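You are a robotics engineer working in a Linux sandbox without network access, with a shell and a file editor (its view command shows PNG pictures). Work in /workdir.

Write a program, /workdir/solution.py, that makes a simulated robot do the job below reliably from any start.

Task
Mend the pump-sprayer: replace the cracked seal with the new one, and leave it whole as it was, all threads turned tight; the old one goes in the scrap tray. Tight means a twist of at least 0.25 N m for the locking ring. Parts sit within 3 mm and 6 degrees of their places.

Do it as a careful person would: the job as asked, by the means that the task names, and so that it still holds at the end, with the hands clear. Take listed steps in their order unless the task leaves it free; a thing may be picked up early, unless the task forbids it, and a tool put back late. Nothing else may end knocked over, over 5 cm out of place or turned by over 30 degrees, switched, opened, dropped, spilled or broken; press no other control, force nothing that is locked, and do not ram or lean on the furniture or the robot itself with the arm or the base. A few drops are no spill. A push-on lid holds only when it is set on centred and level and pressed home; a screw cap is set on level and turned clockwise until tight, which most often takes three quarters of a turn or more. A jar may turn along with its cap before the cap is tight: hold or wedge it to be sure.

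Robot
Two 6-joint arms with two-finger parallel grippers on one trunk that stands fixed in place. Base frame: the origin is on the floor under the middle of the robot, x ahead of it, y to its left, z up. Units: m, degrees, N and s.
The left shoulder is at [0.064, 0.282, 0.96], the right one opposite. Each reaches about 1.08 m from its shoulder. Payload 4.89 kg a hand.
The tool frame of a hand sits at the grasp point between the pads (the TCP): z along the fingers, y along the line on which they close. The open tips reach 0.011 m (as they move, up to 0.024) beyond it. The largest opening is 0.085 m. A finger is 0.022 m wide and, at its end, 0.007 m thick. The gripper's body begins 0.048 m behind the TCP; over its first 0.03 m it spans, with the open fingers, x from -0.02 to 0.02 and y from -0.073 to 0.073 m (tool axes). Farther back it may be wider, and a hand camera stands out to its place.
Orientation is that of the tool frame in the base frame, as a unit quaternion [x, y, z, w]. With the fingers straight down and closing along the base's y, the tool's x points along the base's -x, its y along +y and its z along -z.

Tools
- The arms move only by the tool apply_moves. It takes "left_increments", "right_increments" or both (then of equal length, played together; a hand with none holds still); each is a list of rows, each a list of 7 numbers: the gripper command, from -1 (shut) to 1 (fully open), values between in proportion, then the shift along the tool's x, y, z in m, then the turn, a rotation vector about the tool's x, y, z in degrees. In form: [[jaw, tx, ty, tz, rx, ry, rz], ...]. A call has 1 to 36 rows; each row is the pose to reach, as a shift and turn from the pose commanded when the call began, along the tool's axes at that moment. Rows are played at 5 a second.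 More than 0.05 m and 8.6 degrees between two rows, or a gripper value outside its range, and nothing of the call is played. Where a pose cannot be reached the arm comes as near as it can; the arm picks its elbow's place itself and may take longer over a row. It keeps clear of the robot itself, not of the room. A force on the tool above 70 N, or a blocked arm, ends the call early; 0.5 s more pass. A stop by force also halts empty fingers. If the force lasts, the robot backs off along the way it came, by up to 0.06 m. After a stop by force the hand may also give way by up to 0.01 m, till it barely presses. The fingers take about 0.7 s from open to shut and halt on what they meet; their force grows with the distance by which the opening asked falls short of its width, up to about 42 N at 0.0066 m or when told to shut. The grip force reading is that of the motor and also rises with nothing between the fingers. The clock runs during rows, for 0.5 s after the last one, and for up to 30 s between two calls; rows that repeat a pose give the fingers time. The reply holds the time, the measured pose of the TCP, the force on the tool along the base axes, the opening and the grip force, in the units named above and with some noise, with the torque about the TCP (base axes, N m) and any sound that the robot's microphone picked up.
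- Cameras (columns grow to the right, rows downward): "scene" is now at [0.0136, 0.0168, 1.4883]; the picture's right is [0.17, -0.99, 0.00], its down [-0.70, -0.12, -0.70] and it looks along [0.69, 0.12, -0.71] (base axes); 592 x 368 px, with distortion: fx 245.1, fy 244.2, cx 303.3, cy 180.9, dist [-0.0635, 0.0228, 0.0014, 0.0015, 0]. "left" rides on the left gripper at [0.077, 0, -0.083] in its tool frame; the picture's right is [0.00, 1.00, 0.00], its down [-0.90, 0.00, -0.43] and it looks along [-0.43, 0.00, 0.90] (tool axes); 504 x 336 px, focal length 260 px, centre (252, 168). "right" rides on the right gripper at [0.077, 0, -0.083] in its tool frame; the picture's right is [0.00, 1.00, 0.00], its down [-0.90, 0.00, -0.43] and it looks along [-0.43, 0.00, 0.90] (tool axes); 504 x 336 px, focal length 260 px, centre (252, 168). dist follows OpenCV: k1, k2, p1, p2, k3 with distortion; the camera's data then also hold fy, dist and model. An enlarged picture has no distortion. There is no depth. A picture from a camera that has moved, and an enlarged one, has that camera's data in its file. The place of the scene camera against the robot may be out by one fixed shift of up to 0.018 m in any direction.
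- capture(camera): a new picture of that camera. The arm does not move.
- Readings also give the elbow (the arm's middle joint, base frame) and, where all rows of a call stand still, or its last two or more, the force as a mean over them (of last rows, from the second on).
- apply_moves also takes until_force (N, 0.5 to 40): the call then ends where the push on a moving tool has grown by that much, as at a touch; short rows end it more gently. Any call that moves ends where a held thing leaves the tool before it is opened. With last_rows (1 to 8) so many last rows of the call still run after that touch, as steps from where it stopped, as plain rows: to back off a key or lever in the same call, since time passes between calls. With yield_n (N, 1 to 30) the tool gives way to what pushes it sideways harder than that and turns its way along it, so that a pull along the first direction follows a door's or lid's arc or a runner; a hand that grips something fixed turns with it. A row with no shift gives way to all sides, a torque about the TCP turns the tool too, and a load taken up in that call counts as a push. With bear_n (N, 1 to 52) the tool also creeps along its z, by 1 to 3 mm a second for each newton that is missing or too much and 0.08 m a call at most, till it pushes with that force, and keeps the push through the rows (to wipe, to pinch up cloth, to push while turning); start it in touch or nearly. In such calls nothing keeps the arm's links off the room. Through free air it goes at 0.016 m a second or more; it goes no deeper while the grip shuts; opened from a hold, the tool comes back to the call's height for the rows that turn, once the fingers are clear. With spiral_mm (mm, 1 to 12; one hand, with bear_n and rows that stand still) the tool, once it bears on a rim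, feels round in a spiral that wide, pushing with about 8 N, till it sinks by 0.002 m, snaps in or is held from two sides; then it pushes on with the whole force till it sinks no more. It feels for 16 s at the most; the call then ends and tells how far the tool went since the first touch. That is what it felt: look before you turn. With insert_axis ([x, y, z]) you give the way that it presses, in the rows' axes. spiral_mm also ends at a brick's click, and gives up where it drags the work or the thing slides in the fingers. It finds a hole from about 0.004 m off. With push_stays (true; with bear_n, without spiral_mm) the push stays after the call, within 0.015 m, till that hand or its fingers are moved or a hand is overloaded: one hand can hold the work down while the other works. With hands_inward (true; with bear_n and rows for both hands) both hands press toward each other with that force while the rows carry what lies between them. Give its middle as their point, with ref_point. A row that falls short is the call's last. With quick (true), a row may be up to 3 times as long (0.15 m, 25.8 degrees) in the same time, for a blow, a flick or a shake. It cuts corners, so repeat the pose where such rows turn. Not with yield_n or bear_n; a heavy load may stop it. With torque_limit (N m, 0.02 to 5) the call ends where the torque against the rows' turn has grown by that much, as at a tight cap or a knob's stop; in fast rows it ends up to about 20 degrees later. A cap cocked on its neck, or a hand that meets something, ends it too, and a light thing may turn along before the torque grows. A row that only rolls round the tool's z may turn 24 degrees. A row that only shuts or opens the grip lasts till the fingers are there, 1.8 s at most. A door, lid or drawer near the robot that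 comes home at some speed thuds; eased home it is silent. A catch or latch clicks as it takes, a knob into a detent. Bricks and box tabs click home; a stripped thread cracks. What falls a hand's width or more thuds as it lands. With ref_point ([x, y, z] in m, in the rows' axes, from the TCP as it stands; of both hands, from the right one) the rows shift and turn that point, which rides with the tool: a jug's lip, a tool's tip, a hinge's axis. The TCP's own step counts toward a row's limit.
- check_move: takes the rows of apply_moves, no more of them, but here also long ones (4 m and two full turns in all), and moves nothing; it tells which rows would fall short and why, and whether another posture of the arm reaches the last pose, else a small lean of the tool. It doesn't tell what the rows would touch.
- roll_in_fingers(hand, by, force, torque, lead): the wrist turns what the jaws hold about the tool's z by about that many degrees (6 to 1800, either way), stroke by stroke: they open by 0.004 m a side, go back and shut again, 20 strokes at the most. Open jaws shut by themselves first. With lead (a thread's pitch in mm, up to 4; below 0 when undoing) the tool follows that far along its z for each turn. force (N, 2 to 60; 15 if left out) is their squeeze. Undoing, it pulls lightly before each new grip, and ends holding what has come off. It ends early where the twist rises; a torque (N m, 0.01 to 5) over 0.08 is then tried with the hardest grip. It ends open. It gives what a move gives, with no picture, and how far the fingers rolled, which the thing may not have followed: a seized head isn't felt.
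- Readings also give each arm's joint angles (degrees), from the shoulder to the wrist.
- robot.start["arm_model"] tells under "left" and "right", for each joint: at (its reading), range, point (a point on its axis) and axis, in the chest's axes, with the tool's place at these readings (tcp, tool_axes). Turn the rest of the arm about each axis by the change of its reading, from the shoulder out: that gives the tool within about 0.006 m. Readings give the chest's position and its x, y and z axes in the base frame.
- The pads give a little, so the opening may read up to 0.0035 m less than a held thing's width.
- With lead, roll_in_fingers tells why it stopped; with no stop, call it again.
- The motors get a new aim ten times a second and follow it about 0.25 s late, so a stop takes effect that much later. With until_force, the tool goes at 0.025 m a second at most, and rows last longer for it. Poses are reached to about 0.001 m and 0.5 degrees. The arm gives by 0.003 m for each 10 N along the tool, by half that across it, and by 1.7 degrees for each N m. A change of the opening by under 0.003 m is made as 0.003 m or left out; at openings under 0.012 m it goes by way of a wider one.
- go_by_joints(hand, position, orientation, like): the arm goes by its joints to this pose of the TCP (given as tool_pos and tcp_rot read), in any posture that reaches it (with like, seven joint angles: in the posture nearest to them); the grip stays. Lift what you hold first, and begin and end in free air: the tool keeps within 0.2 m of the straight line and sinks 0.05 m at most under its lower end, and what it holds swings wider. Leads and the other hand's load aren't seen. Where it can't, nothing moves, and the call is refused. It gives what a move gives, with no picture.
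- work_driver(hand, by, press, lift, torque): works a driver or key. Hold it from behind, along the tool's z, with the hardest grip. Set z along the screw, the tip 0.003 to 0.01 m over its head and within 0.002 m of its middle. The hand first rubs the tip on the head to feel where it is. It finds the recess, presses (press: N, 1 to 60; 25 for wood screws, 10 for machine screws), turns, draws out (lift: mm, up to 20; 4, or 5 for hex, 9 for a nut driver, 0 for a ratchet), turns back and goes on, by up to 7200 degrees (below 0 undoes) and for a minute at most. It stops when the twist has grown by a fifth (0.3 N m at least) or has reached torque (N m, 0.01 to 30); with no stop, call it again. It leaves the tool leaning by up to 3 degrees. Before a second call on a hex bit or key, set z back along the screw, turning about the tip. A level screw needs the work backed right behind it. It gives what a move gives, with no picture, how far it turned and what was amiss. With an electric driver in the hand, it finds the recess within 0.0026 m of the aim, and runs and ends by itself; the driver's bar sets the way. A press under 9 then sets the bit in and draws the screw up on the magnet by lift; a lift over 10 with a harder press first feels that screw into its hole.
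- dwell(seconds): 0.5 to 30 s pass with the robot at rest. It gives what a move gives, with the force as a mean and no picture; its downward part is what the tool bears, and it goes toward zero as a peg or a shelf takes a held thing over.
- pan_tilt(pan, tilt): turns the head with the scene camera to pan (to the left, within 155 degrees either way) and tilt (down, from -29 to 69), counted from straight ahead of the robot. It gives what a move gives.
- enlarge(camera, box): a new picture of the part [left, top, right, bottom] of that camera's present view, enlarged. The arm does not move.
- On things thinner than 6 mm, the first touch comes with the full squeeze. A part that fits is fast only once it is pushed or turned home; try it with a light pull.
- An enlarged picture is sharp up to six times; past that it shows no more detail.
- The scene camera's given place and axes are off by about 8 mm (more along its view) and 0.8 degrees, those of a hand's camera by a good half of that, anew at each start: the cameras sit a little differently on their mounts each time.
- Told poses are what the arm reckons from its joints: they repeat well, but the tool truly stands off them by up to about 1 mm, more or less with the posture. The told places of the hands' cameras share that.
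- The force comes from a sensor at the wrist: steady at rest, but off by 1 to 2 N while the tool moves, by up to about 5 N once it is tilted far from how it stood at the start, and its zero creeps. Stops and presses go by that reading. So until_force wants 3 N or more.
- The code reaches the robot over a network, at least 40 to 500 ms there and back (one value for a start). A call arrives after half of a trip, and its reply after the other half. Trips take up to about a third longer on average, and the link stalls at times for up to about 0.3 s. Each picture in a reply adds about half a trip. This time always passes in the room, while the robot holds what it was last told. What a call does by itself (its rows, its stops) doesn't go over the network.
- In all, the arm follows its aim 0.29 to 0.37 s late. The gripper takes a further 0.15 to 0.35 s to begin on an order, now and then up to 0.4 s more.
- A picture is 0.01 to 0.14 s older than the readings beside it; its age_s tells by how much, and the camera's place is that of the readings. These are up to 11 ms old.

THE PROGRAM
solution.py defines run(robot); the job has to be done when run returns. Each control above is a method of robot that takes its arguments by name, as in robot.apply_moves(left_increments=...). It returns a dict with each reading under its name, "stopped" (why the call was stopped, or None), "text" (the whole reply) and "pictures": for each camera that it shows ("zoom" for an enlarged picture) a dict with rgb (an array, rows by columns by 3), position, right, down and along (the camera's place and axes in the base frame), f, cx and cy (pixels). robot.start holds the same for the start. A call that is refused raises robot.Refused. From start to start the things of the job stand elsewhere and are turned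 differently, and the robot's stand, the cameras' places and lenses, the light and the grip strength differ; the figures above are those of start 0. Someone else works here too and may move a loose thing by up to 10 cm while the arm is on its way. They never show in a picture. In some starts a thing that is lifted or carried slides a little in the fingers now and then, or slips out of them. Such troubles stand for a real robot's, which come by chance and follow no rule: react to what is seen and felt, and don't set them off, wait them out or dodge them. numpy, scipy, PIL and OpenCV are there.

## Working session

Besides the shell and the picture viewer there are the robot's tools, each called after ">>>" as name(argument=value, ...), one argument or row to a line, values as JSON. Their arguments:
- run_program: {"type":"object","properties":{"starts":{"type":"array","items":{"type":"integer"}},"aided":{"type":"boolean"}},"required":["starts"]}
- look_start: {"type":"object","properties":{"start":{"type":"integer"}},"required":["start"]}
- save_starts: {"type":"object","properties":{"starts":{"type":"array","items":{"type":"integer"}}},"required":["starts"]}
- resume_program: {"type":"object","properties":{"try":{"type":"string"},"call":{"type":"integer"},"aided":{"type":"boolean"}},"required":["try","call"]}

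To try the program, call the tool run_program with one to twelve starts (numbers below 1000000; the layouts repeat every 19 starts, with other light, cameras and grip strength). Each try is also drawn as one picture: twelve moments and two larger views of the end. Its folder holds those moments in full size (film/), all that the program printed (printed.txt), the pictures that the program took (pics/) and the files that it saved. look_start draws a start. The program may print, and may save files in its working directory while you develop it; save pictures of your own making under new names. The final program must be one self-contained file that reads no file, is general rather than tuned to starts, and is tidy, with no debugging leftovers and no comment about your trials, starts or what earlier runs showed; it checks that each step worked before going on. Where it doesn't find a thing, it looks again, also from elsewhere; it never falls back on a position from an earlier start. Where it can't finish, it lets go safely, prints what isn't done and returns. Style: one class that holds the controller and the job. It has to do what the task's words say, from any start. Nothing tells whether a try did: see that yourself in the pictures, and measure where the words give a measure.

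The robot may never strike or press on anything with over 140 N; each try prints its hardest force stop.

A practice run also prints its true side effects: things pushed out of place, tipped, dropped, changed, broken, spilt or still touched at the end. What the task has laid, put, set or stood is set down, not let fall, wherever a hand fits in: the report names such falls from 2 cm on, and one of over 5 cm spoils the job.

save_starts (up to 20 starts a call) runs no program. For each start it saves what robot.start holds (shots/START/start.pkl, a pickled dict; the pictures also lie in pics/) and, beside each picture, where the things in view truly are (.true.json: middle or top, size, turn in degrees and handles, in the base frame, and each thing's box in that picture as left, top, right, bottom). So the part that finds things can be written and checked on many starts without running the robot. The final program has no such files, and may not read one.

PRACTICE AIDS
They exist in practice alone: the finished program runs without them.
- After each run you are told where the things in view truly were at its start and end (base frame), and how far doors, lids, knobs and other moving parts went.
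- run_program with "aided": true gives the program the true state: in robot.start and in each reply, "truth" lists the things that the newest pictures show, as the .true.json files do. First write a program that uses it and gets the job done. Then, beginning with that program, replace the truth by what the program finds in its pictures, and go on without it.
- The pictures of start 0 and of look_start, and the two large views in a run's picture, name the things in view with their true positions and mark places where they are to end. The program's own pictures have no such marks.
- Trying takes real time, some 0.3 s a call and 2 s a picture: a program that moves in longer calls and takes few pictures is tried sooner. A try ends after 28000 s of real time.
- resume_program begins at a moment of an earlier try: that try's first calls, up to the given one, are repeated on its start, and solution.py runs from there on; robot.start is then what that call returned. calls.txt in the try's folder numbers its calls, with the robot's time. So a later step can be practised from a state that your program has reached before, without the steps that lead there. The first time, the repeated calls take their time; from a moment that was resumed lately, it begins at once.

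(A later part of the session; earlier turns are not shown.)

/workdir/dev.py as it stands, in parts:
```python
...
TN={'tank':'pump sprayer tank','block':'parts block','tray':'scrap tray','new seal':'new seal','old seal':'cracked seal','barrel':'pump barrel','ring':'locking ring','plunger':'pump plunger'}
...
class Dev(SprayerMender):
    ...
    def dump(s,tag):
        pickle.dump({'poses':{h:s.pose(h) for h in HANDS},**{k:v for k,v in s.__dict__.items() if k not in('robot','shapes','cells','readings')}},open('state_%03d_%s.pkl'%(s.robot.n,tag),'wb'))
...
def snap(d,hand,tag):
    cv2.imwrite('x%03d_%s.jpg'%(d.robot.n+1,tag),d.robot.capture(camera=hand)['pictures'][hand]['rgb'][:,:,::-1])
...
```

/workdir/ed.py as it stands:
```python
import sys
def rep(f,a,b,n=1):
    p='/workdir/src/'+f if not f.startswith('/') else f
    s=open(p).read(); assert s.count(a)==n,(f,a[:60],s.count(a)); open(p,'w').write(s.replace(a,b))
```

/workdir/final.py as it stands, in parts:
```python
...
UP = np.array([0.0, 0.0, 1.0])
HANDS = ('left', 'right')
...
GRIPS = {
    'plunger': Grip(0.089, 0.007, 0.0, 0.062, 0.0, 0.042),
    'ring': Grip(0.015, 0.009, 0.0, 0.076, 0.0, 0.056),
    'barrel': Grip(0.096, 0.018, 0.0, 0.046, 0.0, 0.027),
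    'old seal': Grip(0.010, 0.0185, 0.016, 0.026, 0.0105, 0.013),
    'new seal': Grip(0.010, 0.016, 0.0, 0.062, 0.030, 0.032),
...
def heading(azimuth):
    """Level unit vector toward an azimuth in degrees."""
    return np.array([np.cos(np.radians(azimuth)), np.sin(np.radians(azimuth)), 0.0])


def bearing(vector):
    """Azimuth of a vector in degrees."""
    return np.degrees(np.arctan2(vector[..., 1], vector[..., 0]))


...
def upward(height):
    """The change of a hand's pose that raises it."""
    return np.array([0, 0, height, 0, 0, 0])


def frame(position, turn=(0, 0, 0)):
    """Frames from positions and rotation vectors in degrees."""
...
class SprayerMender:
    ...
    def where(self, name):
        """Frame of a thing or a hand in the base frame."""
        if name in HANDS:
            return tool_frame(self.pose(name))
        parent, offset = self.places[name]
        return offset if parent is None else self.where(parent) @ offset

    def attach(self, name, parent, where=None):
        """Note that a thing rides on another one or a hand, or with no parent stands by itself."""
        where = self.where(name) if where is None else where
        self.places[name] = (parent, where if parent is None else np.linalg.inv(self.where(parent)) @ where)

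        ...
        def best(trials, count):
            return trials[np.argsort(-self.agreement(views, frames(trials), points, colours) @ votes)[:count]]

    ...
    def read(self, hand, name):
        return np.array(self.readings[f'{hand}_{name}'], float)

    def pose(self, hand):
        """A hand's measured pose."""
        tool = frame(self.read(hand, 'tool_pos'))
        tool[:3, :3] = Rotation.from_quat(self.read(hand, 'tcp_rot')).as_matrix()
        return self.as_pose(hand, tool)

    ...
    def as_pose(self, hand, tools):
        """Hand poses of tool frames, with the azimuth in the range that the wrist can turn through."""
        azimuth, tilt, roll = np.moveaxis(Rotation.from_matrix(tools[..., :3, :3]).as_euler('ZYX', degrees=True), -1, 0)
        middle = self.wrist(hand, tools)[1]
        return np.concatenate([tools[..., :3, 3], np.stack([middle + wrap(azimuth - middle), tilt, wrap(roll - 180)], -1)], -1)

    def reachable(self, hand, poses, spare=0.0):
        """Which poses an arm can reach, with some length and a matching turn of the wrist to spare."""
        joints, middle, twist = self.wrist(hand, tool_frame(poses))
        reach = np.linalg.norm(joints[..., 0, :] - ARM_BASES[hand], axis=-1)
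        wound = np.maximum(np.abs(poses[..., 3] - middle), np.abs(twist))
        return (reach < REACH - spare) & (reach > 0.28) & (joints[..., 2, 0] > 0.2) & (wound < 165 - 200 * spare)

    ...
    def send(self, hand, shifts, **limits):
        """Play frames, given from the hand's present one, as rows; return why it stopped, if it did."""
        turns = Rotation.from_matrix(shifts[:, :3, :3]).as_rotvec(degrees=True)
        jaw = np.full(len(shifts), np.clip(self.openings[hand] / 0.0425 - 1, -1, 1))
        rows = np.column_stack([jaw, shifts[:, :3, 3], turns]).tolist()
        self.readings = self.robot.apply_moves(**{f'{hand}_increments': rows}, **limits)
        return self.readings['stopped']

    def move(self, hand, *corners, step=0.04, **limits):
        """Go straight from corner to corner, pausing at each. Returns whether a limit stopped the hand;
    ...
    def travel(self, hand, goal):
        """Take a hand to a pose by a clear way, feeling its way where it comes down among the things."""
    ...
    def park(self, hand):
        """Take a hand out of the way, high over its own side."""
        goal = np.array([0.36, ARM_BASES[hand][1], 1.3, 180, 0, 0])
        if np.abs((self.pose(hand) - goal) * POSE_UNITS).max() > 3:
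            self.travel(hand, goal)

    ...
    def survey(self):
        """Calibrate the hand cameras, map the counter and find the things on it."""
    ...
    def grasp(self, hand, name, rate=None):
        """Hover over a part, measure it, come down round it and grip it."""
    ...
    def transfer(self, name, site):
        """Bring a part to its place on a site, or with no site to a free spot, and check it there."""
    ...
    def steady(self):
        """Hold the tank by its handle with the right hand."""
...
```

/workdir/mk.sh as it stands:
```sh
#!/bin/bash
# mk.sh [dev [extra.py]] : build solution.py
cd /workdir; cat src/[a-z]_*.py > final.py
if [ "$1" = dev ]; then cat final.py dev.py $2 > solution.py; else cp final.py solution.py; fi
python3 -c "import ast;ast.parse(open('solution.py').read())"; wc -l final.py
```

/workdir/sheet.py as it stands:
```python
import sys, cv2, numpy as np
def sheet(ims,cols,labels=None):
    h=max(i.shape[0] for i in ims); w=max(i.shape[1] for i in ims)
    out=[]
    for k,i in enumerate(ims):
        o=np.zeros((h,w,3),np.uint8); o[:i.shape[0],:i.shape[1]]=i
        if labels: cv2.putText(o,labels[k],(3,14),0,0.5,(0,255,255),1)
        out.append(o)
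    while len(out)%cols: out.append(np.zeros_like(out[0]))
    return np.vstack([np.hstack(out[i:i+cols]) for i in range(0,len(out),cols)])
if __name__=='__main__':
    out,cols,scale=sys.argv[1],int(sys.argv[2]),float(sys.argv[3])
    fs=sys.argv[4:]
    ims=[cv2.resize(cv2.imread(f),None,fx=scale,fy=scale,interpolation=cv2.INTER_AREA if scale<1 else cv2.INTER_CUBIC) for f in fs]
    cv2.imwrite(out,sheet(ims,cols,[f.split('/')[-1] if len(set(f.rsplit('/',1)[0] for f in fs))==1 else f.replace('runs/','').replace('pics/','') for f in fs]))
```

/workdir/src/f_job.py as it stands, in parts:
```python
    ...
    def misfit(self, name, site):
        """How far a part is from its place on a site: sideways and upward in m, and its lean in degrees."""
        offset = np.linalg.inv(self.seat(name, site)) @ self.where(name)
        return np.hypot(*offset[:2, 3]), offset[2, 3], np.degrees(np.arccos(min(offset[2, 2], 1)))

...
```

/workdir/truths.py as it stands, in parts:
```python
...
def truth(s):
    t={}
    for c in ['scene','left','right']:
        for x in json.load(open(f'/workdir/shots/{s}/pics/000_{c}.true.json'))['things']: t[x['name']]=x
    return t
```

```bash
cd /workdir; R=runs/055_start401; grep -E "tank on None|seal on tank" $R/log.txt | awk '$1>140 && $1<300' | sed 's/measure //; s/  */ /g' | cut -c1-150 | head -40; python3 sheet.py tmp/s.png 3 1 $R/m180_tank.jpg $R/m204_tank.jpg $R/m213_tank.jpg $R/m213_barrel.jpg $R/m250_tank.jpg $R/m237_tank.jpg
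```

```text
 144 411.3 tank on None: ok e0.77 c0.89 at [671.9 50.5 910.1] lean 0.0 moved [-0. -0.3 -0.1] p0.75 
 144 411.3 old seal on tank: ok e0.97 c0.99 at [ 672.6 51.2 1052.4] lean 0.8 moved [ 0.6 0.6 -1.6] rel [ -0.5 0.8 142.3] 
 147 416.9 tank on None: ok e0.76 c0.90 at [671.8 50.5 910. ] lean 0.0 moved [-0.1 0.1 -0.1] p0.75 
 147 416.9 old seal on tank: ok e0.83 c0.95 at [ 672.4 50.9 1053.5] lean 0.3 moved [-0.1 -0.4 1.2] rel [ -0.2 0.6 143.5] 
 180 493.1 tank on None: ok e1.00 c0.92 at [672. 51.3 909.7] lean 0.0 moved [ 0.2 0.8 -0.3] p0.77 
 186 502.2 tank on None: ok e0.63 c0.92 at [671.8 50.7 909.8] lean 0.0 moved [-0.2 -0.6 0.1] p0.77 
 186 502.2 new seal on tank: ok e0.96 c0.98 at [ 672.3 51.5 1054.2] lean 1.3 moved [-0.1 0.4 -1.8] rel [ -0.7 0.7 144.4] 
 192 513.7 tank on None: ok e0.71 c0.93 at [671.8 50.5 909.7] lean 0.0 moved [-0.1 -0.2 -0.1] p0.78 
 192 513.7 new seal on tank: ok e0.97 c0.99 at [ 672.3 51.7 1053.3] lean 1.1 moved [ 0.1 0.4 -0.8] rel [ -1. 0.9 143.6] 
 204 540.5 tank on None: ok e0.77 c0.91 at [671.6 50.5 909.8] lean 0.0 moved [-0.1 0. 0.1] p0.76 
 213 563.5 tank on None: ok e0.65 c0.93 at [671.9 49.9 911.4] lean 0.0 moved [ 0.3 -0.6 1.6] p0.76 
 226 590.5 tank on None: ok e0.78 c0.91 at [671.9 51.2 910.1] lean 0.0 moved [ 0.1 1.3 -1.3] p0.69 
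 226 590.5 tank on None: ok e0.78 c0.91 at [671.9 51.3 910.1] lean 0.0 moved [-0. 0. -0.] p0.69 
 229 621.6 tank on None: ok e0.66 c0.80 at [671.5 51. 910.1] lean 0.0 moved [-0.4 -0.3 -0. ] p0.69 
 234 635.0 tank on None: ok e0.67 c0.91 at [671.6 51.3 910.7] lean 0.0 moved [0.1 0.3 0.6] p0.68 
 237 640.6 tank on None: ok e0.69 c0.91 at [671.7 51.4 910.3] lean 0.0 moved [ 0.1 0.1 -0.4] p0.80 
 241 648.0 new seal on tank: ok e0.95 c0.99 at [ 671.9 51.3 1053.9] lean 0.0 moved [-0.4 -1.2 0. ] rel [ 0.1 0.2 143.6] 
 243 650.4 new seal on tank: ok e0.99 c0.98 at [ 671.4 51.5 1053.8] lean 0.1 moved [-0.5 0.1 -0.1] rel [ -0.2 -0.2 143.6] 
 245 652.9 new seal on tank: ok e0.85 c0.93 at [ 670.8 51.4 1053.7] lean 0.1 moved [-0.6 -0.1 -0.1] rel [ -0.3 -0.8 143.4] 
 247 656.6 new seal on tank: ok e0.96 c0.99 at [ 671.3 51.1 1053.7] lean 0.2 moved [ 0.5 -0.3 -0. ] rel [ 0.2 -0.4 143.4] 
 250 659.1 tank on None: ok e0.72 c0.90 at [672.4 51.8 909.6] lean 0.0 moved [ 0.7 0.4 -0.6] p0.72 
 259 685.1 tank on None: ok e0.76 c0.90 at [671.4 51.7 911.7] lean 0.0 moved [-1. -0.2 2.1] p0.68 
 272 710.4 tank on None: ok e0.76 c0.89 at [671.9 51.2 910.5] lean 0.0 moved [ 0.5 -0.5 -1.2] p0.67 
 272 710.4 tank on None: ok e0.76 c0.89 at [671.9 51.1 910.5] lean 0.0 moved [ 0. -0. -0.] p0.67 
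 275 726.3 tank on None: ok e0.70 c0.91 at [671.1 51.5 911.6] lean 0.0 moved [-0.8 0.3 1.1] p0.70 
 278 732.0 tank on None: ok e0.73 c0.91 at [671.3 51.2 911.3] lean 0.0 moved [ 0.2 -0.3 -0.2] p0.79 
 282 739.3 new seal on tank: ok e0.95 c0.99 at [ 671.4 51.1 1054.7] lean 0.1 moved [0.5 0.2 0. ] rel [ 0.1 0.1 143.4] 
 284 741.9 new seal on tank: ok e0.88 c0.93 at [ 670.6 51.1 1054.4] lean 0.1 moved [-0.8 -0.1 -0.3] rel [ -0.1 -0.7 143.1] 
 286 744.4 new seal on tank: ok e0.96 c0.97 at [ 671.2 51. 1054.4] lean 0.1 moved [ 0.6 -0.1 -0. ] rel [ 0.2 -0.2 143.1] 
 288 747.9 new seal on tank: ok e0.94 c0.98 at [ 671.2 51.1 1054.3] lean 0.2 moved [ 0. 0.2 -0.1] rel [ 0. -0.1 143. ] 
 291 750.3 tank on None: ok e0.70 c0.91 at [671.9 51.6 909.6] lean 0.0 moved [ 0.6 0.4 -1.8] p0.73 
 297 762.6 tank on None: ok e0.73 c0.90 at [671.2 51.5 911. ] lean 0.0 moved [-0.7 -0.1 1.4] p0.72 
```

View /workdir/tmp/s.png

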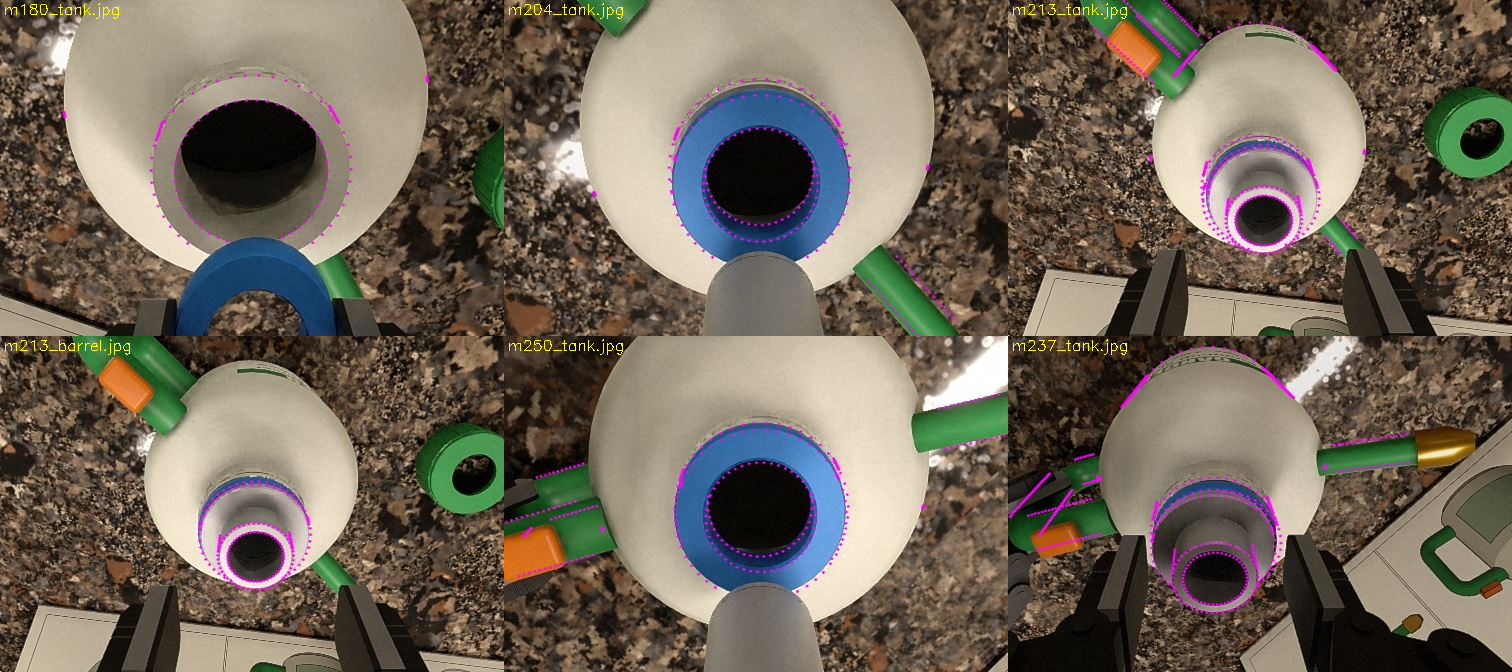

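```bash
cd /workdir; cat > tmp/p.py <<'EOF'
from ed import rep
rep('f_job.py','''        return np.hypot(*offset[:2, 3]), offset[2, 3], np.degrees(np.arccos(min(offset[2, 2], 1)))''','''        aside = (offset @ frame(UP * GRIPS[name].height))[:2, 3]
        return np.hypot(*aside), offset[2, 3], np.degrees(np.arccos(min(offset[2, 2], 1)))''')
EOF
PYTHONPATH=. python3 tmp/p.py; grep -c "> find" runs/055*/log.txt | tr '\n' ' '; python3 - <<'EOF'
import cv2, numpy as np
ims=[]
for f in ('x156_b','x168_d','x176_d'):
    im=cv2.imread(f'runs/023_start3/{f}.jpg')[160:290,175:335]
    ims.append(cv2.resize(np.clip(im.astype(float)*1.3,0,255).astype('u1'),None,fx=3.2,fy=3.2,interpolation=cv2.INTER_CUBIC))
cv2.imwrite('tmp/s.png',np.hstack(ims))
EOF
```

```text
runs/055_start399/log.txt:0 runs/055_start400/log.txt:0 runs/055_start401/log.txt:0 runs/055_start403/log.txt:0 runs/055_start407/log.txt:0 runs/055_start408/log.txt:0 runs/055_start409/log.txt:1 runs/055_start410/log.txt:0 runs/055_start411/log.txt:0 runs/055_start412/log.txt:1 
```

View /workdir/tmp/s.png

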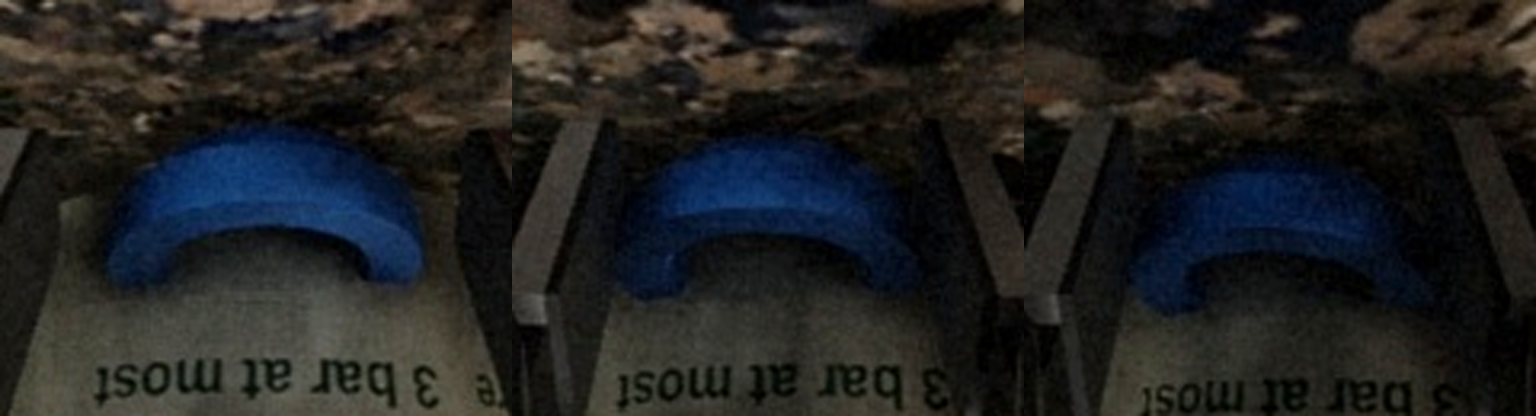

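```bash
cd /workdir; cat > tmp/x2.py <<'EOF'
def rec(d,tag,h='right'):
    snap(d,h,tag); s=d.robot.truth[TN['new seal']]; t=d.robot.truth[TN['tank']]; ax=np.array(t['centre'])-heading(t['yaw'])*.0035; r=np.array(s['centre'])-ax
    print(tag,'r %.1f z %.1f tilt %s yaw %s | tank tilt %s yaw %s'%(np.hypot(*r[:2])*1000,s['centre'][2]*1000,s['tilt'],s['yaw']-t['yaw'],t['tilt'],t['yaw']),s['n']==d.robot.n,'R',d.read('right','contact_force'),'L',d.read('left','contact_force'))
def poke(d,h,point,inward,lean):
    z=inward*np.sin(np.radians(lean))-UP*np.cos(np.radians(lean)); best=None
    for sgn in (1,-1):
        x=np.cross(UP,inward)*sgn; y=np.cross(z,x); T=np.eye(4); T[:3,:3]=np.c_[x,y,z]
        lead=y*np.sign(y@inward); T[:3,3]=point-lead*0.007-z*0.024
        P=d.as_pose(h,T)
        if d.reachable(h,P) and (best is None or x[0]<best[1]): best=(P,x[0])
    return best[0]
def MAIN(d):
    d.survey(); d.dump('x')
    ax=d.where('tank')[:3,3]; c=d.where('new seal')[:3,3]; out=heading(bearing(c-ax)); print(ax*1000,c*1000)
    d.places.pop('new seal')
    for h in HANDS: d.openings[h]=0
    L=poke(d,'left',ax-out*0.055+UP*0.014,out,45); back=np.r_[-out*0.015,0,0,0]
    d.park('right'); d.travel('left',L+back+upward(0.03)); d.move('left',L+back); d.move('left',L-back*0.0,step=0.003,until_force=3)
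    R=poke(d,'right',np.r_[c[:2],d.counter+0.010]+out*0.0225,-out,35)
    d.travel('right',R-back+upward(0.03)); d.move('right',R-back); rec(d,'before'); d.move('right',R,step=0.003)
    for k in range(12):
        T=d.where('right'); sh=-T[:3,:3].T@out*0.004
        st=d.send('right',frame(np.outer([.5,1,1,1],sh)))
        rec(d,'p%d'%k)
        if st: print(st[:90]); break
    d.move('right',R-back); rec(d,'after')
EOF
./mk.sh dev tmp/x2.py
```

```text
1548 final.py
```

>>> run_program(
  starts=[3],
  aided=true,
)

```text
start 3: the program ran to its end; ended at 180 s after 67 calls; force stops 0; side effects: ps tank is still touched; ps seal is still touched; picture: runs/056_start3/film.png
truly, at the start (base frame, m): pump sprayer tank middle [0.624, -0.054, 0.985], turned 14.0 degrees; new seal middle [0.649, -0.105, 0.92], turned 150.0 degrees; pump barrel middle [0.621, -0.055, 1.036], turned 14.0 degrees; pump plunger middle [0.62, -0.054, 1.069], turned 17.0 degrees; locking ring middle [0.621, -0.055, 1.061], turned 14.0 degrees; scrap top [0.4, 0.054, 0.914], turned -28.0 degrees; scrap tray middle [0.4, 0.054, 0.922], turned -28.0 degrees; parts block middle [0.497, 0.186, 0.935], turned -45.0 degrees
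truly, at the end (base frame, m): pump sprayer tank middle [0.622, -0.049, 0.985], turned 14.0 degrees; new seal middle [0.646, -0.101, 0.921], turned 149.0 degrees; pump barrel middle [0.619, -0.05, 1.036], turned 14.0 degrees; pump plunger middle [0.619, -0.05, 1.069], turned 16.0 degrees; locking ring middle [0.619, -0.05, 1.061], turned 14.0 degrees; scrap top [0.4, 0.054, 0.914], turned -28.0 degrees; scrap tray middle [0.4, 0.054, 0.922], turned -28.0 degrees; parts block middle [0.497, 0.186, 0.935], turned -45.0 degrees; leaflet middle [0.793, 0.217, 1.043], turned -45.0 degrees; sink unit cupboard door middle [0.516, -0.124, 0.515], turned to 0.0 degrees (shut 0.0, open 94.0)
truly, parts that move: sink unit cupboard door turns from 0 (shut) to 94 (open) degrees: 0 at the start, 0 to 0 on the way, 0 at the end
[621.4 -54.3 910.2] [ 650.3 -105.9  911.7]
before r 57.6 z 920.0 tilt 6 yaw 136.0 | tank tilt 0 yaw 14.0 True R [-1.1  0.1  1.3] L [-1.9 -0.8  1.1]
p0 r 57.6 z 920.0 tilt 5 yaw 135.0 | tank tilt 0 yaw 15.0 True R [ 0.  -3.2  2.2] L [-2.2 -0.4  1.3]
p1 r 58.0 z 920.0 tilt 5 yaw 135.0 | tank tilt 0 yaw 14.0 True R [ 0.6 -4.1  2.1] L [-2.2 -0.5  1. ]
p2 r 58.5 z 920.0 tilt 5 yaw 135.0 | tank tilt 0 yaw 14.0 True R [ 2.5 -7.7  2.5] L [-4.4  3.6  1.1]
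p3 r 58.0 z 920.0 tilt 5 yaw 135.0 | tank tilt 0 yaw 14.0 True R [  5.2 -12.2   1.6] L [-7.1  8.3  1.4]
p4 r 58.0 z 920.0 tilt 5 yaw 135.0 | tank tilt 0 yaw 14.0 True R [  8.7 -16.5   0.8] L [-10.2  13.4   1.3]
p5 r 58.0 z 920.0 tilt 5 yaw 135.0 | tank tilt 0 yaw 14.0 True R [ 11.6 -22.1  -0.1] L [-13.7  19.2   1.5]
p6 r 58.1 z 920.0 tilt 5 yaw 136.0 | tank tilt 0 yaw 13.0 True R [ 14.2 -26.9  -1. ] L [-16.7  24.4   1.5]
p7 r 58.1 z 921.0 tilt 5 yaw 136.0 | tank tilt 0 yaw 13.0 True R [ 17.  -31.6  -1.7] L [-19.4  29.2   1.3]
p8 r 58.1 z 921.0 tilt 5 yaw 136.0 | tank tilt 0 yaw 13.0 True R [ 19.7 -36.2  -2.6] L [-22.4  34.    0.9]
p9 r 58.6 z 921.0 tilt 5 yaw 136.0 | tank tilt 0 yaw 13.0 True R [ 22.5 -39.9  -3.2] L [-25.4  38.8   1.3]
p10 r 58.1 z 921.0 tilt 4 yaw 135.0 | tank tilt 0 yaw 13.0 True R [ 25.7 -45.6  -3.1] L [-27.9  43.7   2. ]
p11 r 58.1 z 921.0 tilt 5 yaw 135.0 | tank tilt 0 yaw 13.0 True R [ 27.3 -49.5  -3.1] L [-30.4  47.6   2.8]
Traceback (most recent call last):
  File "solution.py", line 1630, in run
    try: MAIN(d)
         ~~~~^^^
  File "solution.py", line 1659, in MAIN
    d.move('right',R-back); rec(d,'after')
    ~~~~~~^^^^^^^^^^^^^^^^
  File "solution.py", line 1593, in move
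    r=super().move(hand,*c,**k)
  File "solution.py", line 784, in move
    raise RuntimeError(f'the {hand} hand fell short of its aim')
RuntimeError: the right hand fell short of its aim
```

```bash
cd /workdir; for s in 409 412; do echo == $s; grep -B4 -A14 "> find" runs/055_start$s/log.txt | grep -vE "travel|> detect" | sed 's/measure //; s/  */ /g' | cut -c1-150; done; for r in runs/04[38]_* runs/050_* runs/037_*; do echo -n "$(basename $r):"; grep "> find" $r/log.txt | awk '{printf " %s%s@%s", $5,$6,$1}' | cut -c1-100; echo; done | grep @
```

```text
== 409
 170 464.0 guarded left free short [ 0. -0.3 -0.8] z 935.5 F [ 0. -0.2 0.5]
 171 464.0 new seal on None: FAIL e0.00 c-1.00 at [ 625.7 -145.9 908.9] lean 0.3 moved [0. 0. 0.] 
 174 467.6 new seal on None: FAIL e0.00 c-1.00 at [ 625.7 -145.9 908.9] lean 0.3 moved [0. 0. 0.] 
 174 467.6 > find new seal
 178 477.5 tank on None: ok e0.82 c0.94 at [670.5 35.1 910.8] lean 0.0 moved [-0.3 0.4 -1.1] p0.70 
 178 477.5 new seal on tank: FAIL e0.00 c-1.00 at [ 670.5 35.1 1054.3] lean 0.0 moved [0. 0. 0.] rel [ 0. -0. 143.5] 
 178 477.5 new seal on None: ok e0.89 c0.97 at [ 546.6 -146.1 910.2] lean 0.0 moved [ 0.2 0.6 -0.1] 
 181 498.1 guarded left free short [ 1.1 0.7 -0.1] z 981.2 F [-0.1 0.2 0.8]
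 182 498.1 new seal on None: ok e0.99 c1.00 at [ 546.4 -145.1 909.2] lean 0.5 moved [-0.2 0.9 -1. ] 
 184 503.1 guarded left free short [-0.3 -0.5 0.7] z 937.0 F [-0.4 0. 0.4]
 185 503.1 new seal on None: ok e0.97 c1.00 at [ 546.5 -145. 909.7] lean 0.4 moved [0.1 0.2 0.5] 
 187 507.5 grip left 0.03 -> 0.0318 N 6.8 F [-0.4 -0.3 0.8]
 187 507.5 lift [0.0, 0.0, 30.0]
== 412
 226 577.1 > grasp left ring
 228 589.1 guarded left free short [ 0.1 -0.4 0.5] z 979.4 F [ 0.7 -0.3 0.8]
 229 589.1 ring on None: FAIL e0.09 c-1.00 at [474.3 79.3 909.9] lean 0.9 moved [0. 0. 0.] 
 229 589.1 > find ring
 233 595.7 tank on None: ok e0.66 c0.89 at [563.9 -83.6 910.4] lean 0.0 moved [-0. 0.5 0.5] p0.70 
 233 595.7 ring on tank: FAIL e0.02 c-1.00 at [ 563.9 -83.6 1045.9] lean 0.0 moved [0. 0. 0.] rel [ -0. -0. 135.5] 
 233 595.7 ring on None: ok e0.70 c0.86 at [432.5 22.4 909.7] lean 0.0 moved [-0.7 2.5 -0.2] 
 236 620.7 guarded left free short [-1.2 -1.1 -0.1] z 978.8 F [0. 0.1 0.1]
 237 620.7 ring on None: ok e0.89 c0.99 at [432.7 20.7 910.2] lean 1.2 moved [ 0.2 -1.7 0.5] 
 239 625.3 guarded left free short [-0.5 0.2 0.4] z 934.6 F [0.8 0. 0.8]
 240 625.3 ring on None: ok e0.94 c0.99 at [434.1 21.5 909.6] lean 0.9 moved [ 1.4 0.8 -0.6] 
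 242 629.1 grip left 0.0 -> 0.056 N 37.0 F [ 0.4 -0.2 0.5]
 242 629.1 lift [0.0, 0.0, 30.0]
043_start205: oldseal@184 ring@248 newseal@383 newseal@434 newseal@485 plunger@605
043_start229: oldseal@182
043_start240: oldseal@181 oldseal@197 oldseal@205 oldseal@213 oldseal@221 oldseal@242 oldseal@250 oldseal@258 old
043_start243: newseal@235 newseal@286 newseal@337 newseal@388 newseal@439
048_start224: ring@217
048_start239: tank@49
048_start243: ring@223
050_start380: oldseal@209 tank@274
050_start384: oldseal@196 oldseal@204 oldseal@243 oldseal@251 oldseal@290 oldseal@298 oldseal@306 oldseal@316 old
037_start236: tank@311
037_start240: newseal@184 newseal@223 newseal@262 newseal@301 newseal@340
037_start243: oldseal@192 oldseal@266
```

```bash
cd /workdir; R=runs/050_start391; grep -A7 -E "ring on left" $R/log.txt | grep -E "ring on|guarded|!!" | sed 's/measure //; s/  */ /g' | cut -c1-170; grep -E "plunger on left" runs/055_start408/log.txt | sed 's/measure //; s/  */ /g' | cut -c1-170; F=$(grep "ring on left" $R/log.txt | awk -v r=$R '{printf "%s/m%03d_ring.jpg ", r,$1}'); G=$(grep "plunger on left" runs/055_start408/log.txt | tail -2 | awk '{printf "runs/055_start408/m%03d_plunger.jpg ",$1}'); python3 sheet.py tmp/s.png 3 1 $F $G
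```

```text
 107 315.8 ring on left: ok e0.94 c0.98 at [ 596.5 140. 1100.5] lean 0.6 moved [ 0.4 0.2 -0.4] rel [ 0.1 -0.4 25. ] w 54.8 N 42.9
 109 330.8 guarded left free short [ 0.8 -0. -0.1] z 964.7 F [ 1.1 -1.1 0. ]
 110 330.8 ring on left: ok e0.97 c0.99 at [477.3 170.5 946.6] lean 1.1 moved [1.4 0.5 6.9] rel [-1.4 0.1 18.1] w 55.2 N 43.3
 112 335.5 guarded left stop short [-0.2 -0.3 9.3] z 930.2 F [ 0.5 -0.6 1.2]
 115 339.2 ring on None: ok e0.93 c0.98 at [473.3 169.6 910.7] lean 0.9 moved [-1.4 -0.2 -1.5] 
 219 542.0 ring on left: ok e0.94 c0.97 at [473.5 169.9 939.9] lean 0.4 moved [ 0.7 0.6 -0.8] rel [-0.2 0. 25.2] w 55.2 N 43.6
 221 553.4 guarded right free short [ 0. -0. 0.3] z 1026.8 F [ 0.3 -2. 0.4]
 224 559.2 guarded right free short [ 0.6 -0. -0.3] z 986.2 F [ 0.4 -2.1 -0.1]
 229 567.2 ring on left: ok e0.93 c0.98 at [ 619.5 143.4 1109.5] lean 1.2 moved [ 0.3 -0.2 7.6] rel [-0.5 -0.2 17.6] w 54.8 N 42.3
 231 573.0 guarded left stop short [ 0.1 0.2 14.5] z 1071.0 F [0.9 0.2 0.6]
 62 213.3 plunger on left: ok e0.89 c0.96 at [ 639.8 3.2 1099.9] lean 0.6 moved [-2. -1. 0.3] rel [ 2.7 -0.5 96.3] w 41.3 N 25.6
 66 223.0 plunger on left: ok e0.81 c0.93 at [542.9 205.8 972.2] lean 0.4 moved [ 0.7 0.1 -0.3] rel [ 2. -0.3 96.7] w 41.3 N 25.9
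 70 232.0 plunger on left: ok e0.86 c1.00 at [501.5 165.4 972.7] lean 0.1 moved [-0.2 -0. 0.8] rel [ 2.2 -0.4 95.9] w 41.3 N 26.0
 299 821.6 plunger on left: ok e0.89 c0.95 at [479.5 166.5 971. ] lean 0.3 moved [-0.3 0.7 0.4] rel [ 0.7 0.3 96.7] w 41.5 N 25.7
 302 826.1 plunger on left: ok e0.83 c0.93 at [ 629.1 -16.2 1094.4] lean 1.7 moved [ 1.1 2.9 -7.1] rel [ 3.7 -0.1 103.9] w 41.3 N 25.5
```

View /workdir/tmp/s.png

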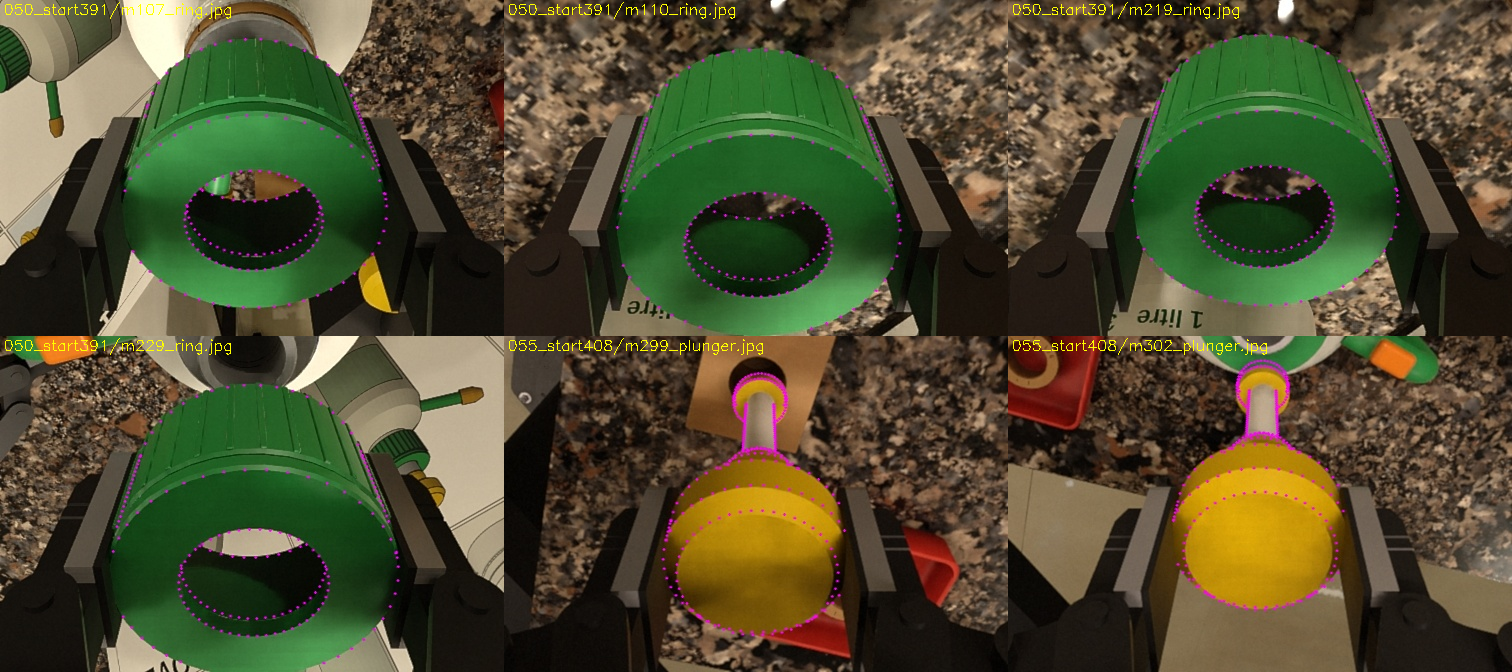

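```bash
cd /workdir; ls runs/055_start400/state*; cat > tmp/x1.py <<'EOF'
def pull(d,name,tag):
    d.grasp('left',name); P=d.pose('left'); d.readings=d.robot.dwell(seconds=0.5); F0=d.read('left','contact_force')[2]; out=[]
    for k in range(8):
        T=d.where('left'); d.send('left',frame(np.outer([1,1,1,1],T[2,:3]*0.0012)))
        out.append('%.1f:%.1f'%((d.pose('left')[2]-P[2])*1000,d.read('left','contact_force')[2]-F0))
    print(tag,name,' '.join(out)); return P
def MAIN(d):
    d.steady()
    P=pull(d,'old seal','start')
    d.move('left',P,step=0.002,until_force=6); d.attach('old seal','tank'); d.places['old seal']=('left',np.linalg.inv(d.where('left'))@d.where('old seal'))
    d.move('left',P+upward(0.03),step=0.004)
    d.transfer('old seal','tray')
    d.transfer('new seal','tank')
    d.steady()
    GRIPS['new seal']=GRIPS['old seal']
    pull(d,'new seal','pressed')
EOF
grep "> transfer" runs/055_start400/log.txt
```

```text
runs/055_start400/state_033_make_room.pkl
runs/055_start400/state_047_make_room.pkl
runs/055_start400/state_047_transfer.pkl
runs/055_start400/state_071_transfer.pkl
runs/055_start400/state_115_transfer.pkl
runs/055_start400/state_141_transfer.pkl
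runs/055_start400/state_167_transfer.pkl
runs/055_start400/state_192_transfer.pkl
runs/055_start400/state_213_transfer.pkl
runs/055_start400/state_223_make_room.pkl
runs/055_start400/state_287_transfer.pkl
runs/055_start400/state_305_put_back.pkl
  47  159.6  > transfer plunger block
  71  223.4  > transfer ring None
 115  352.4  > transfer barrel block
 141  399.5  > transfer old seal tray
 167  456.0  > transfer new seal tank
 192  507.4  > transfer barrel tank
 213  558.9  > transfer ring tank
 287  770.6  > transfer plunger tank
```

```bash
cd /workdir && ls && wc -l src/*.py && cat mk.sh && cat tmp/x1.py
```

```text
dev.py
e1.py
e10.py
e2.py
e3.py
e4.py
e5.py
e6.py
e7.py
e8.py
e9.py
ed.py
final.py
lg.sh
lib.py
mk.sh
mkres.py
mock.py
pics
rect.py
runs
rv.py
sheet.py
shots
solution.py
src
start0
sv.py
t_cal.py
t_cal2.py
t_carve.py
t_col.py
t_crop.py
t_dbg.py
t_dim.py
t_fit.py
t_map.py
tmp
truths.py
vt.py
  177 src/a_head.py
   85 src/b_model.py
  184 src/c_vision.py
  219 src/d_survey.py
  188 src/e_motion.py
  695 src/f_job.py
 1548 total
#!/bin/bash
# mk.sh [dev [extra.py]] : build solution.py
cd /workdir; cat src/[a-z]_*.py > final.py
if [ "$1" = dev ]; then cat final.py dev.py $2 > solution.py; else cp final.py solution.py; fi
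python3 -c "import ast;ast.parse(open('solution.py').read())"; wc -l final.py
def pull(d,name,tag):
    d.grasp('left',name); P=d.pose('left'); d.readings=d.robot.dwell(seconds=0.5); F0=d.read('left','contact_force')[2]; out=[]
    for k in range(8):
        T=d.where('left'); d.send('left',frame(np.outer([1,1,1,1],T[2,:3]*0.0012)))
        out.append('%.1f:%.1f'%((d.pose('left')[2]-P[2])*1000,d.read('left','contact_force')[2]-F0))
    print(tag,name,' '.join(out)); return P
def MAIN(d):
    d.steady()
    P=pull(d,'old seal','start')
    d.move('left',P,step=0.002,until_force=6); d.attach('old seal','tank'); d.places['old seal']=('left',np.linalg.inv(d.where('left'))@d.where('old seal'))
    d.move('left',P+upward(0.03),step=0.004)
    d.transfer('old seal','tray')
    d.transfer('new seal','tank')
    d.steady()
    GRIPS['new seal']=GRIPS['old seal']
    pull(d,'new seal','pressed')
```

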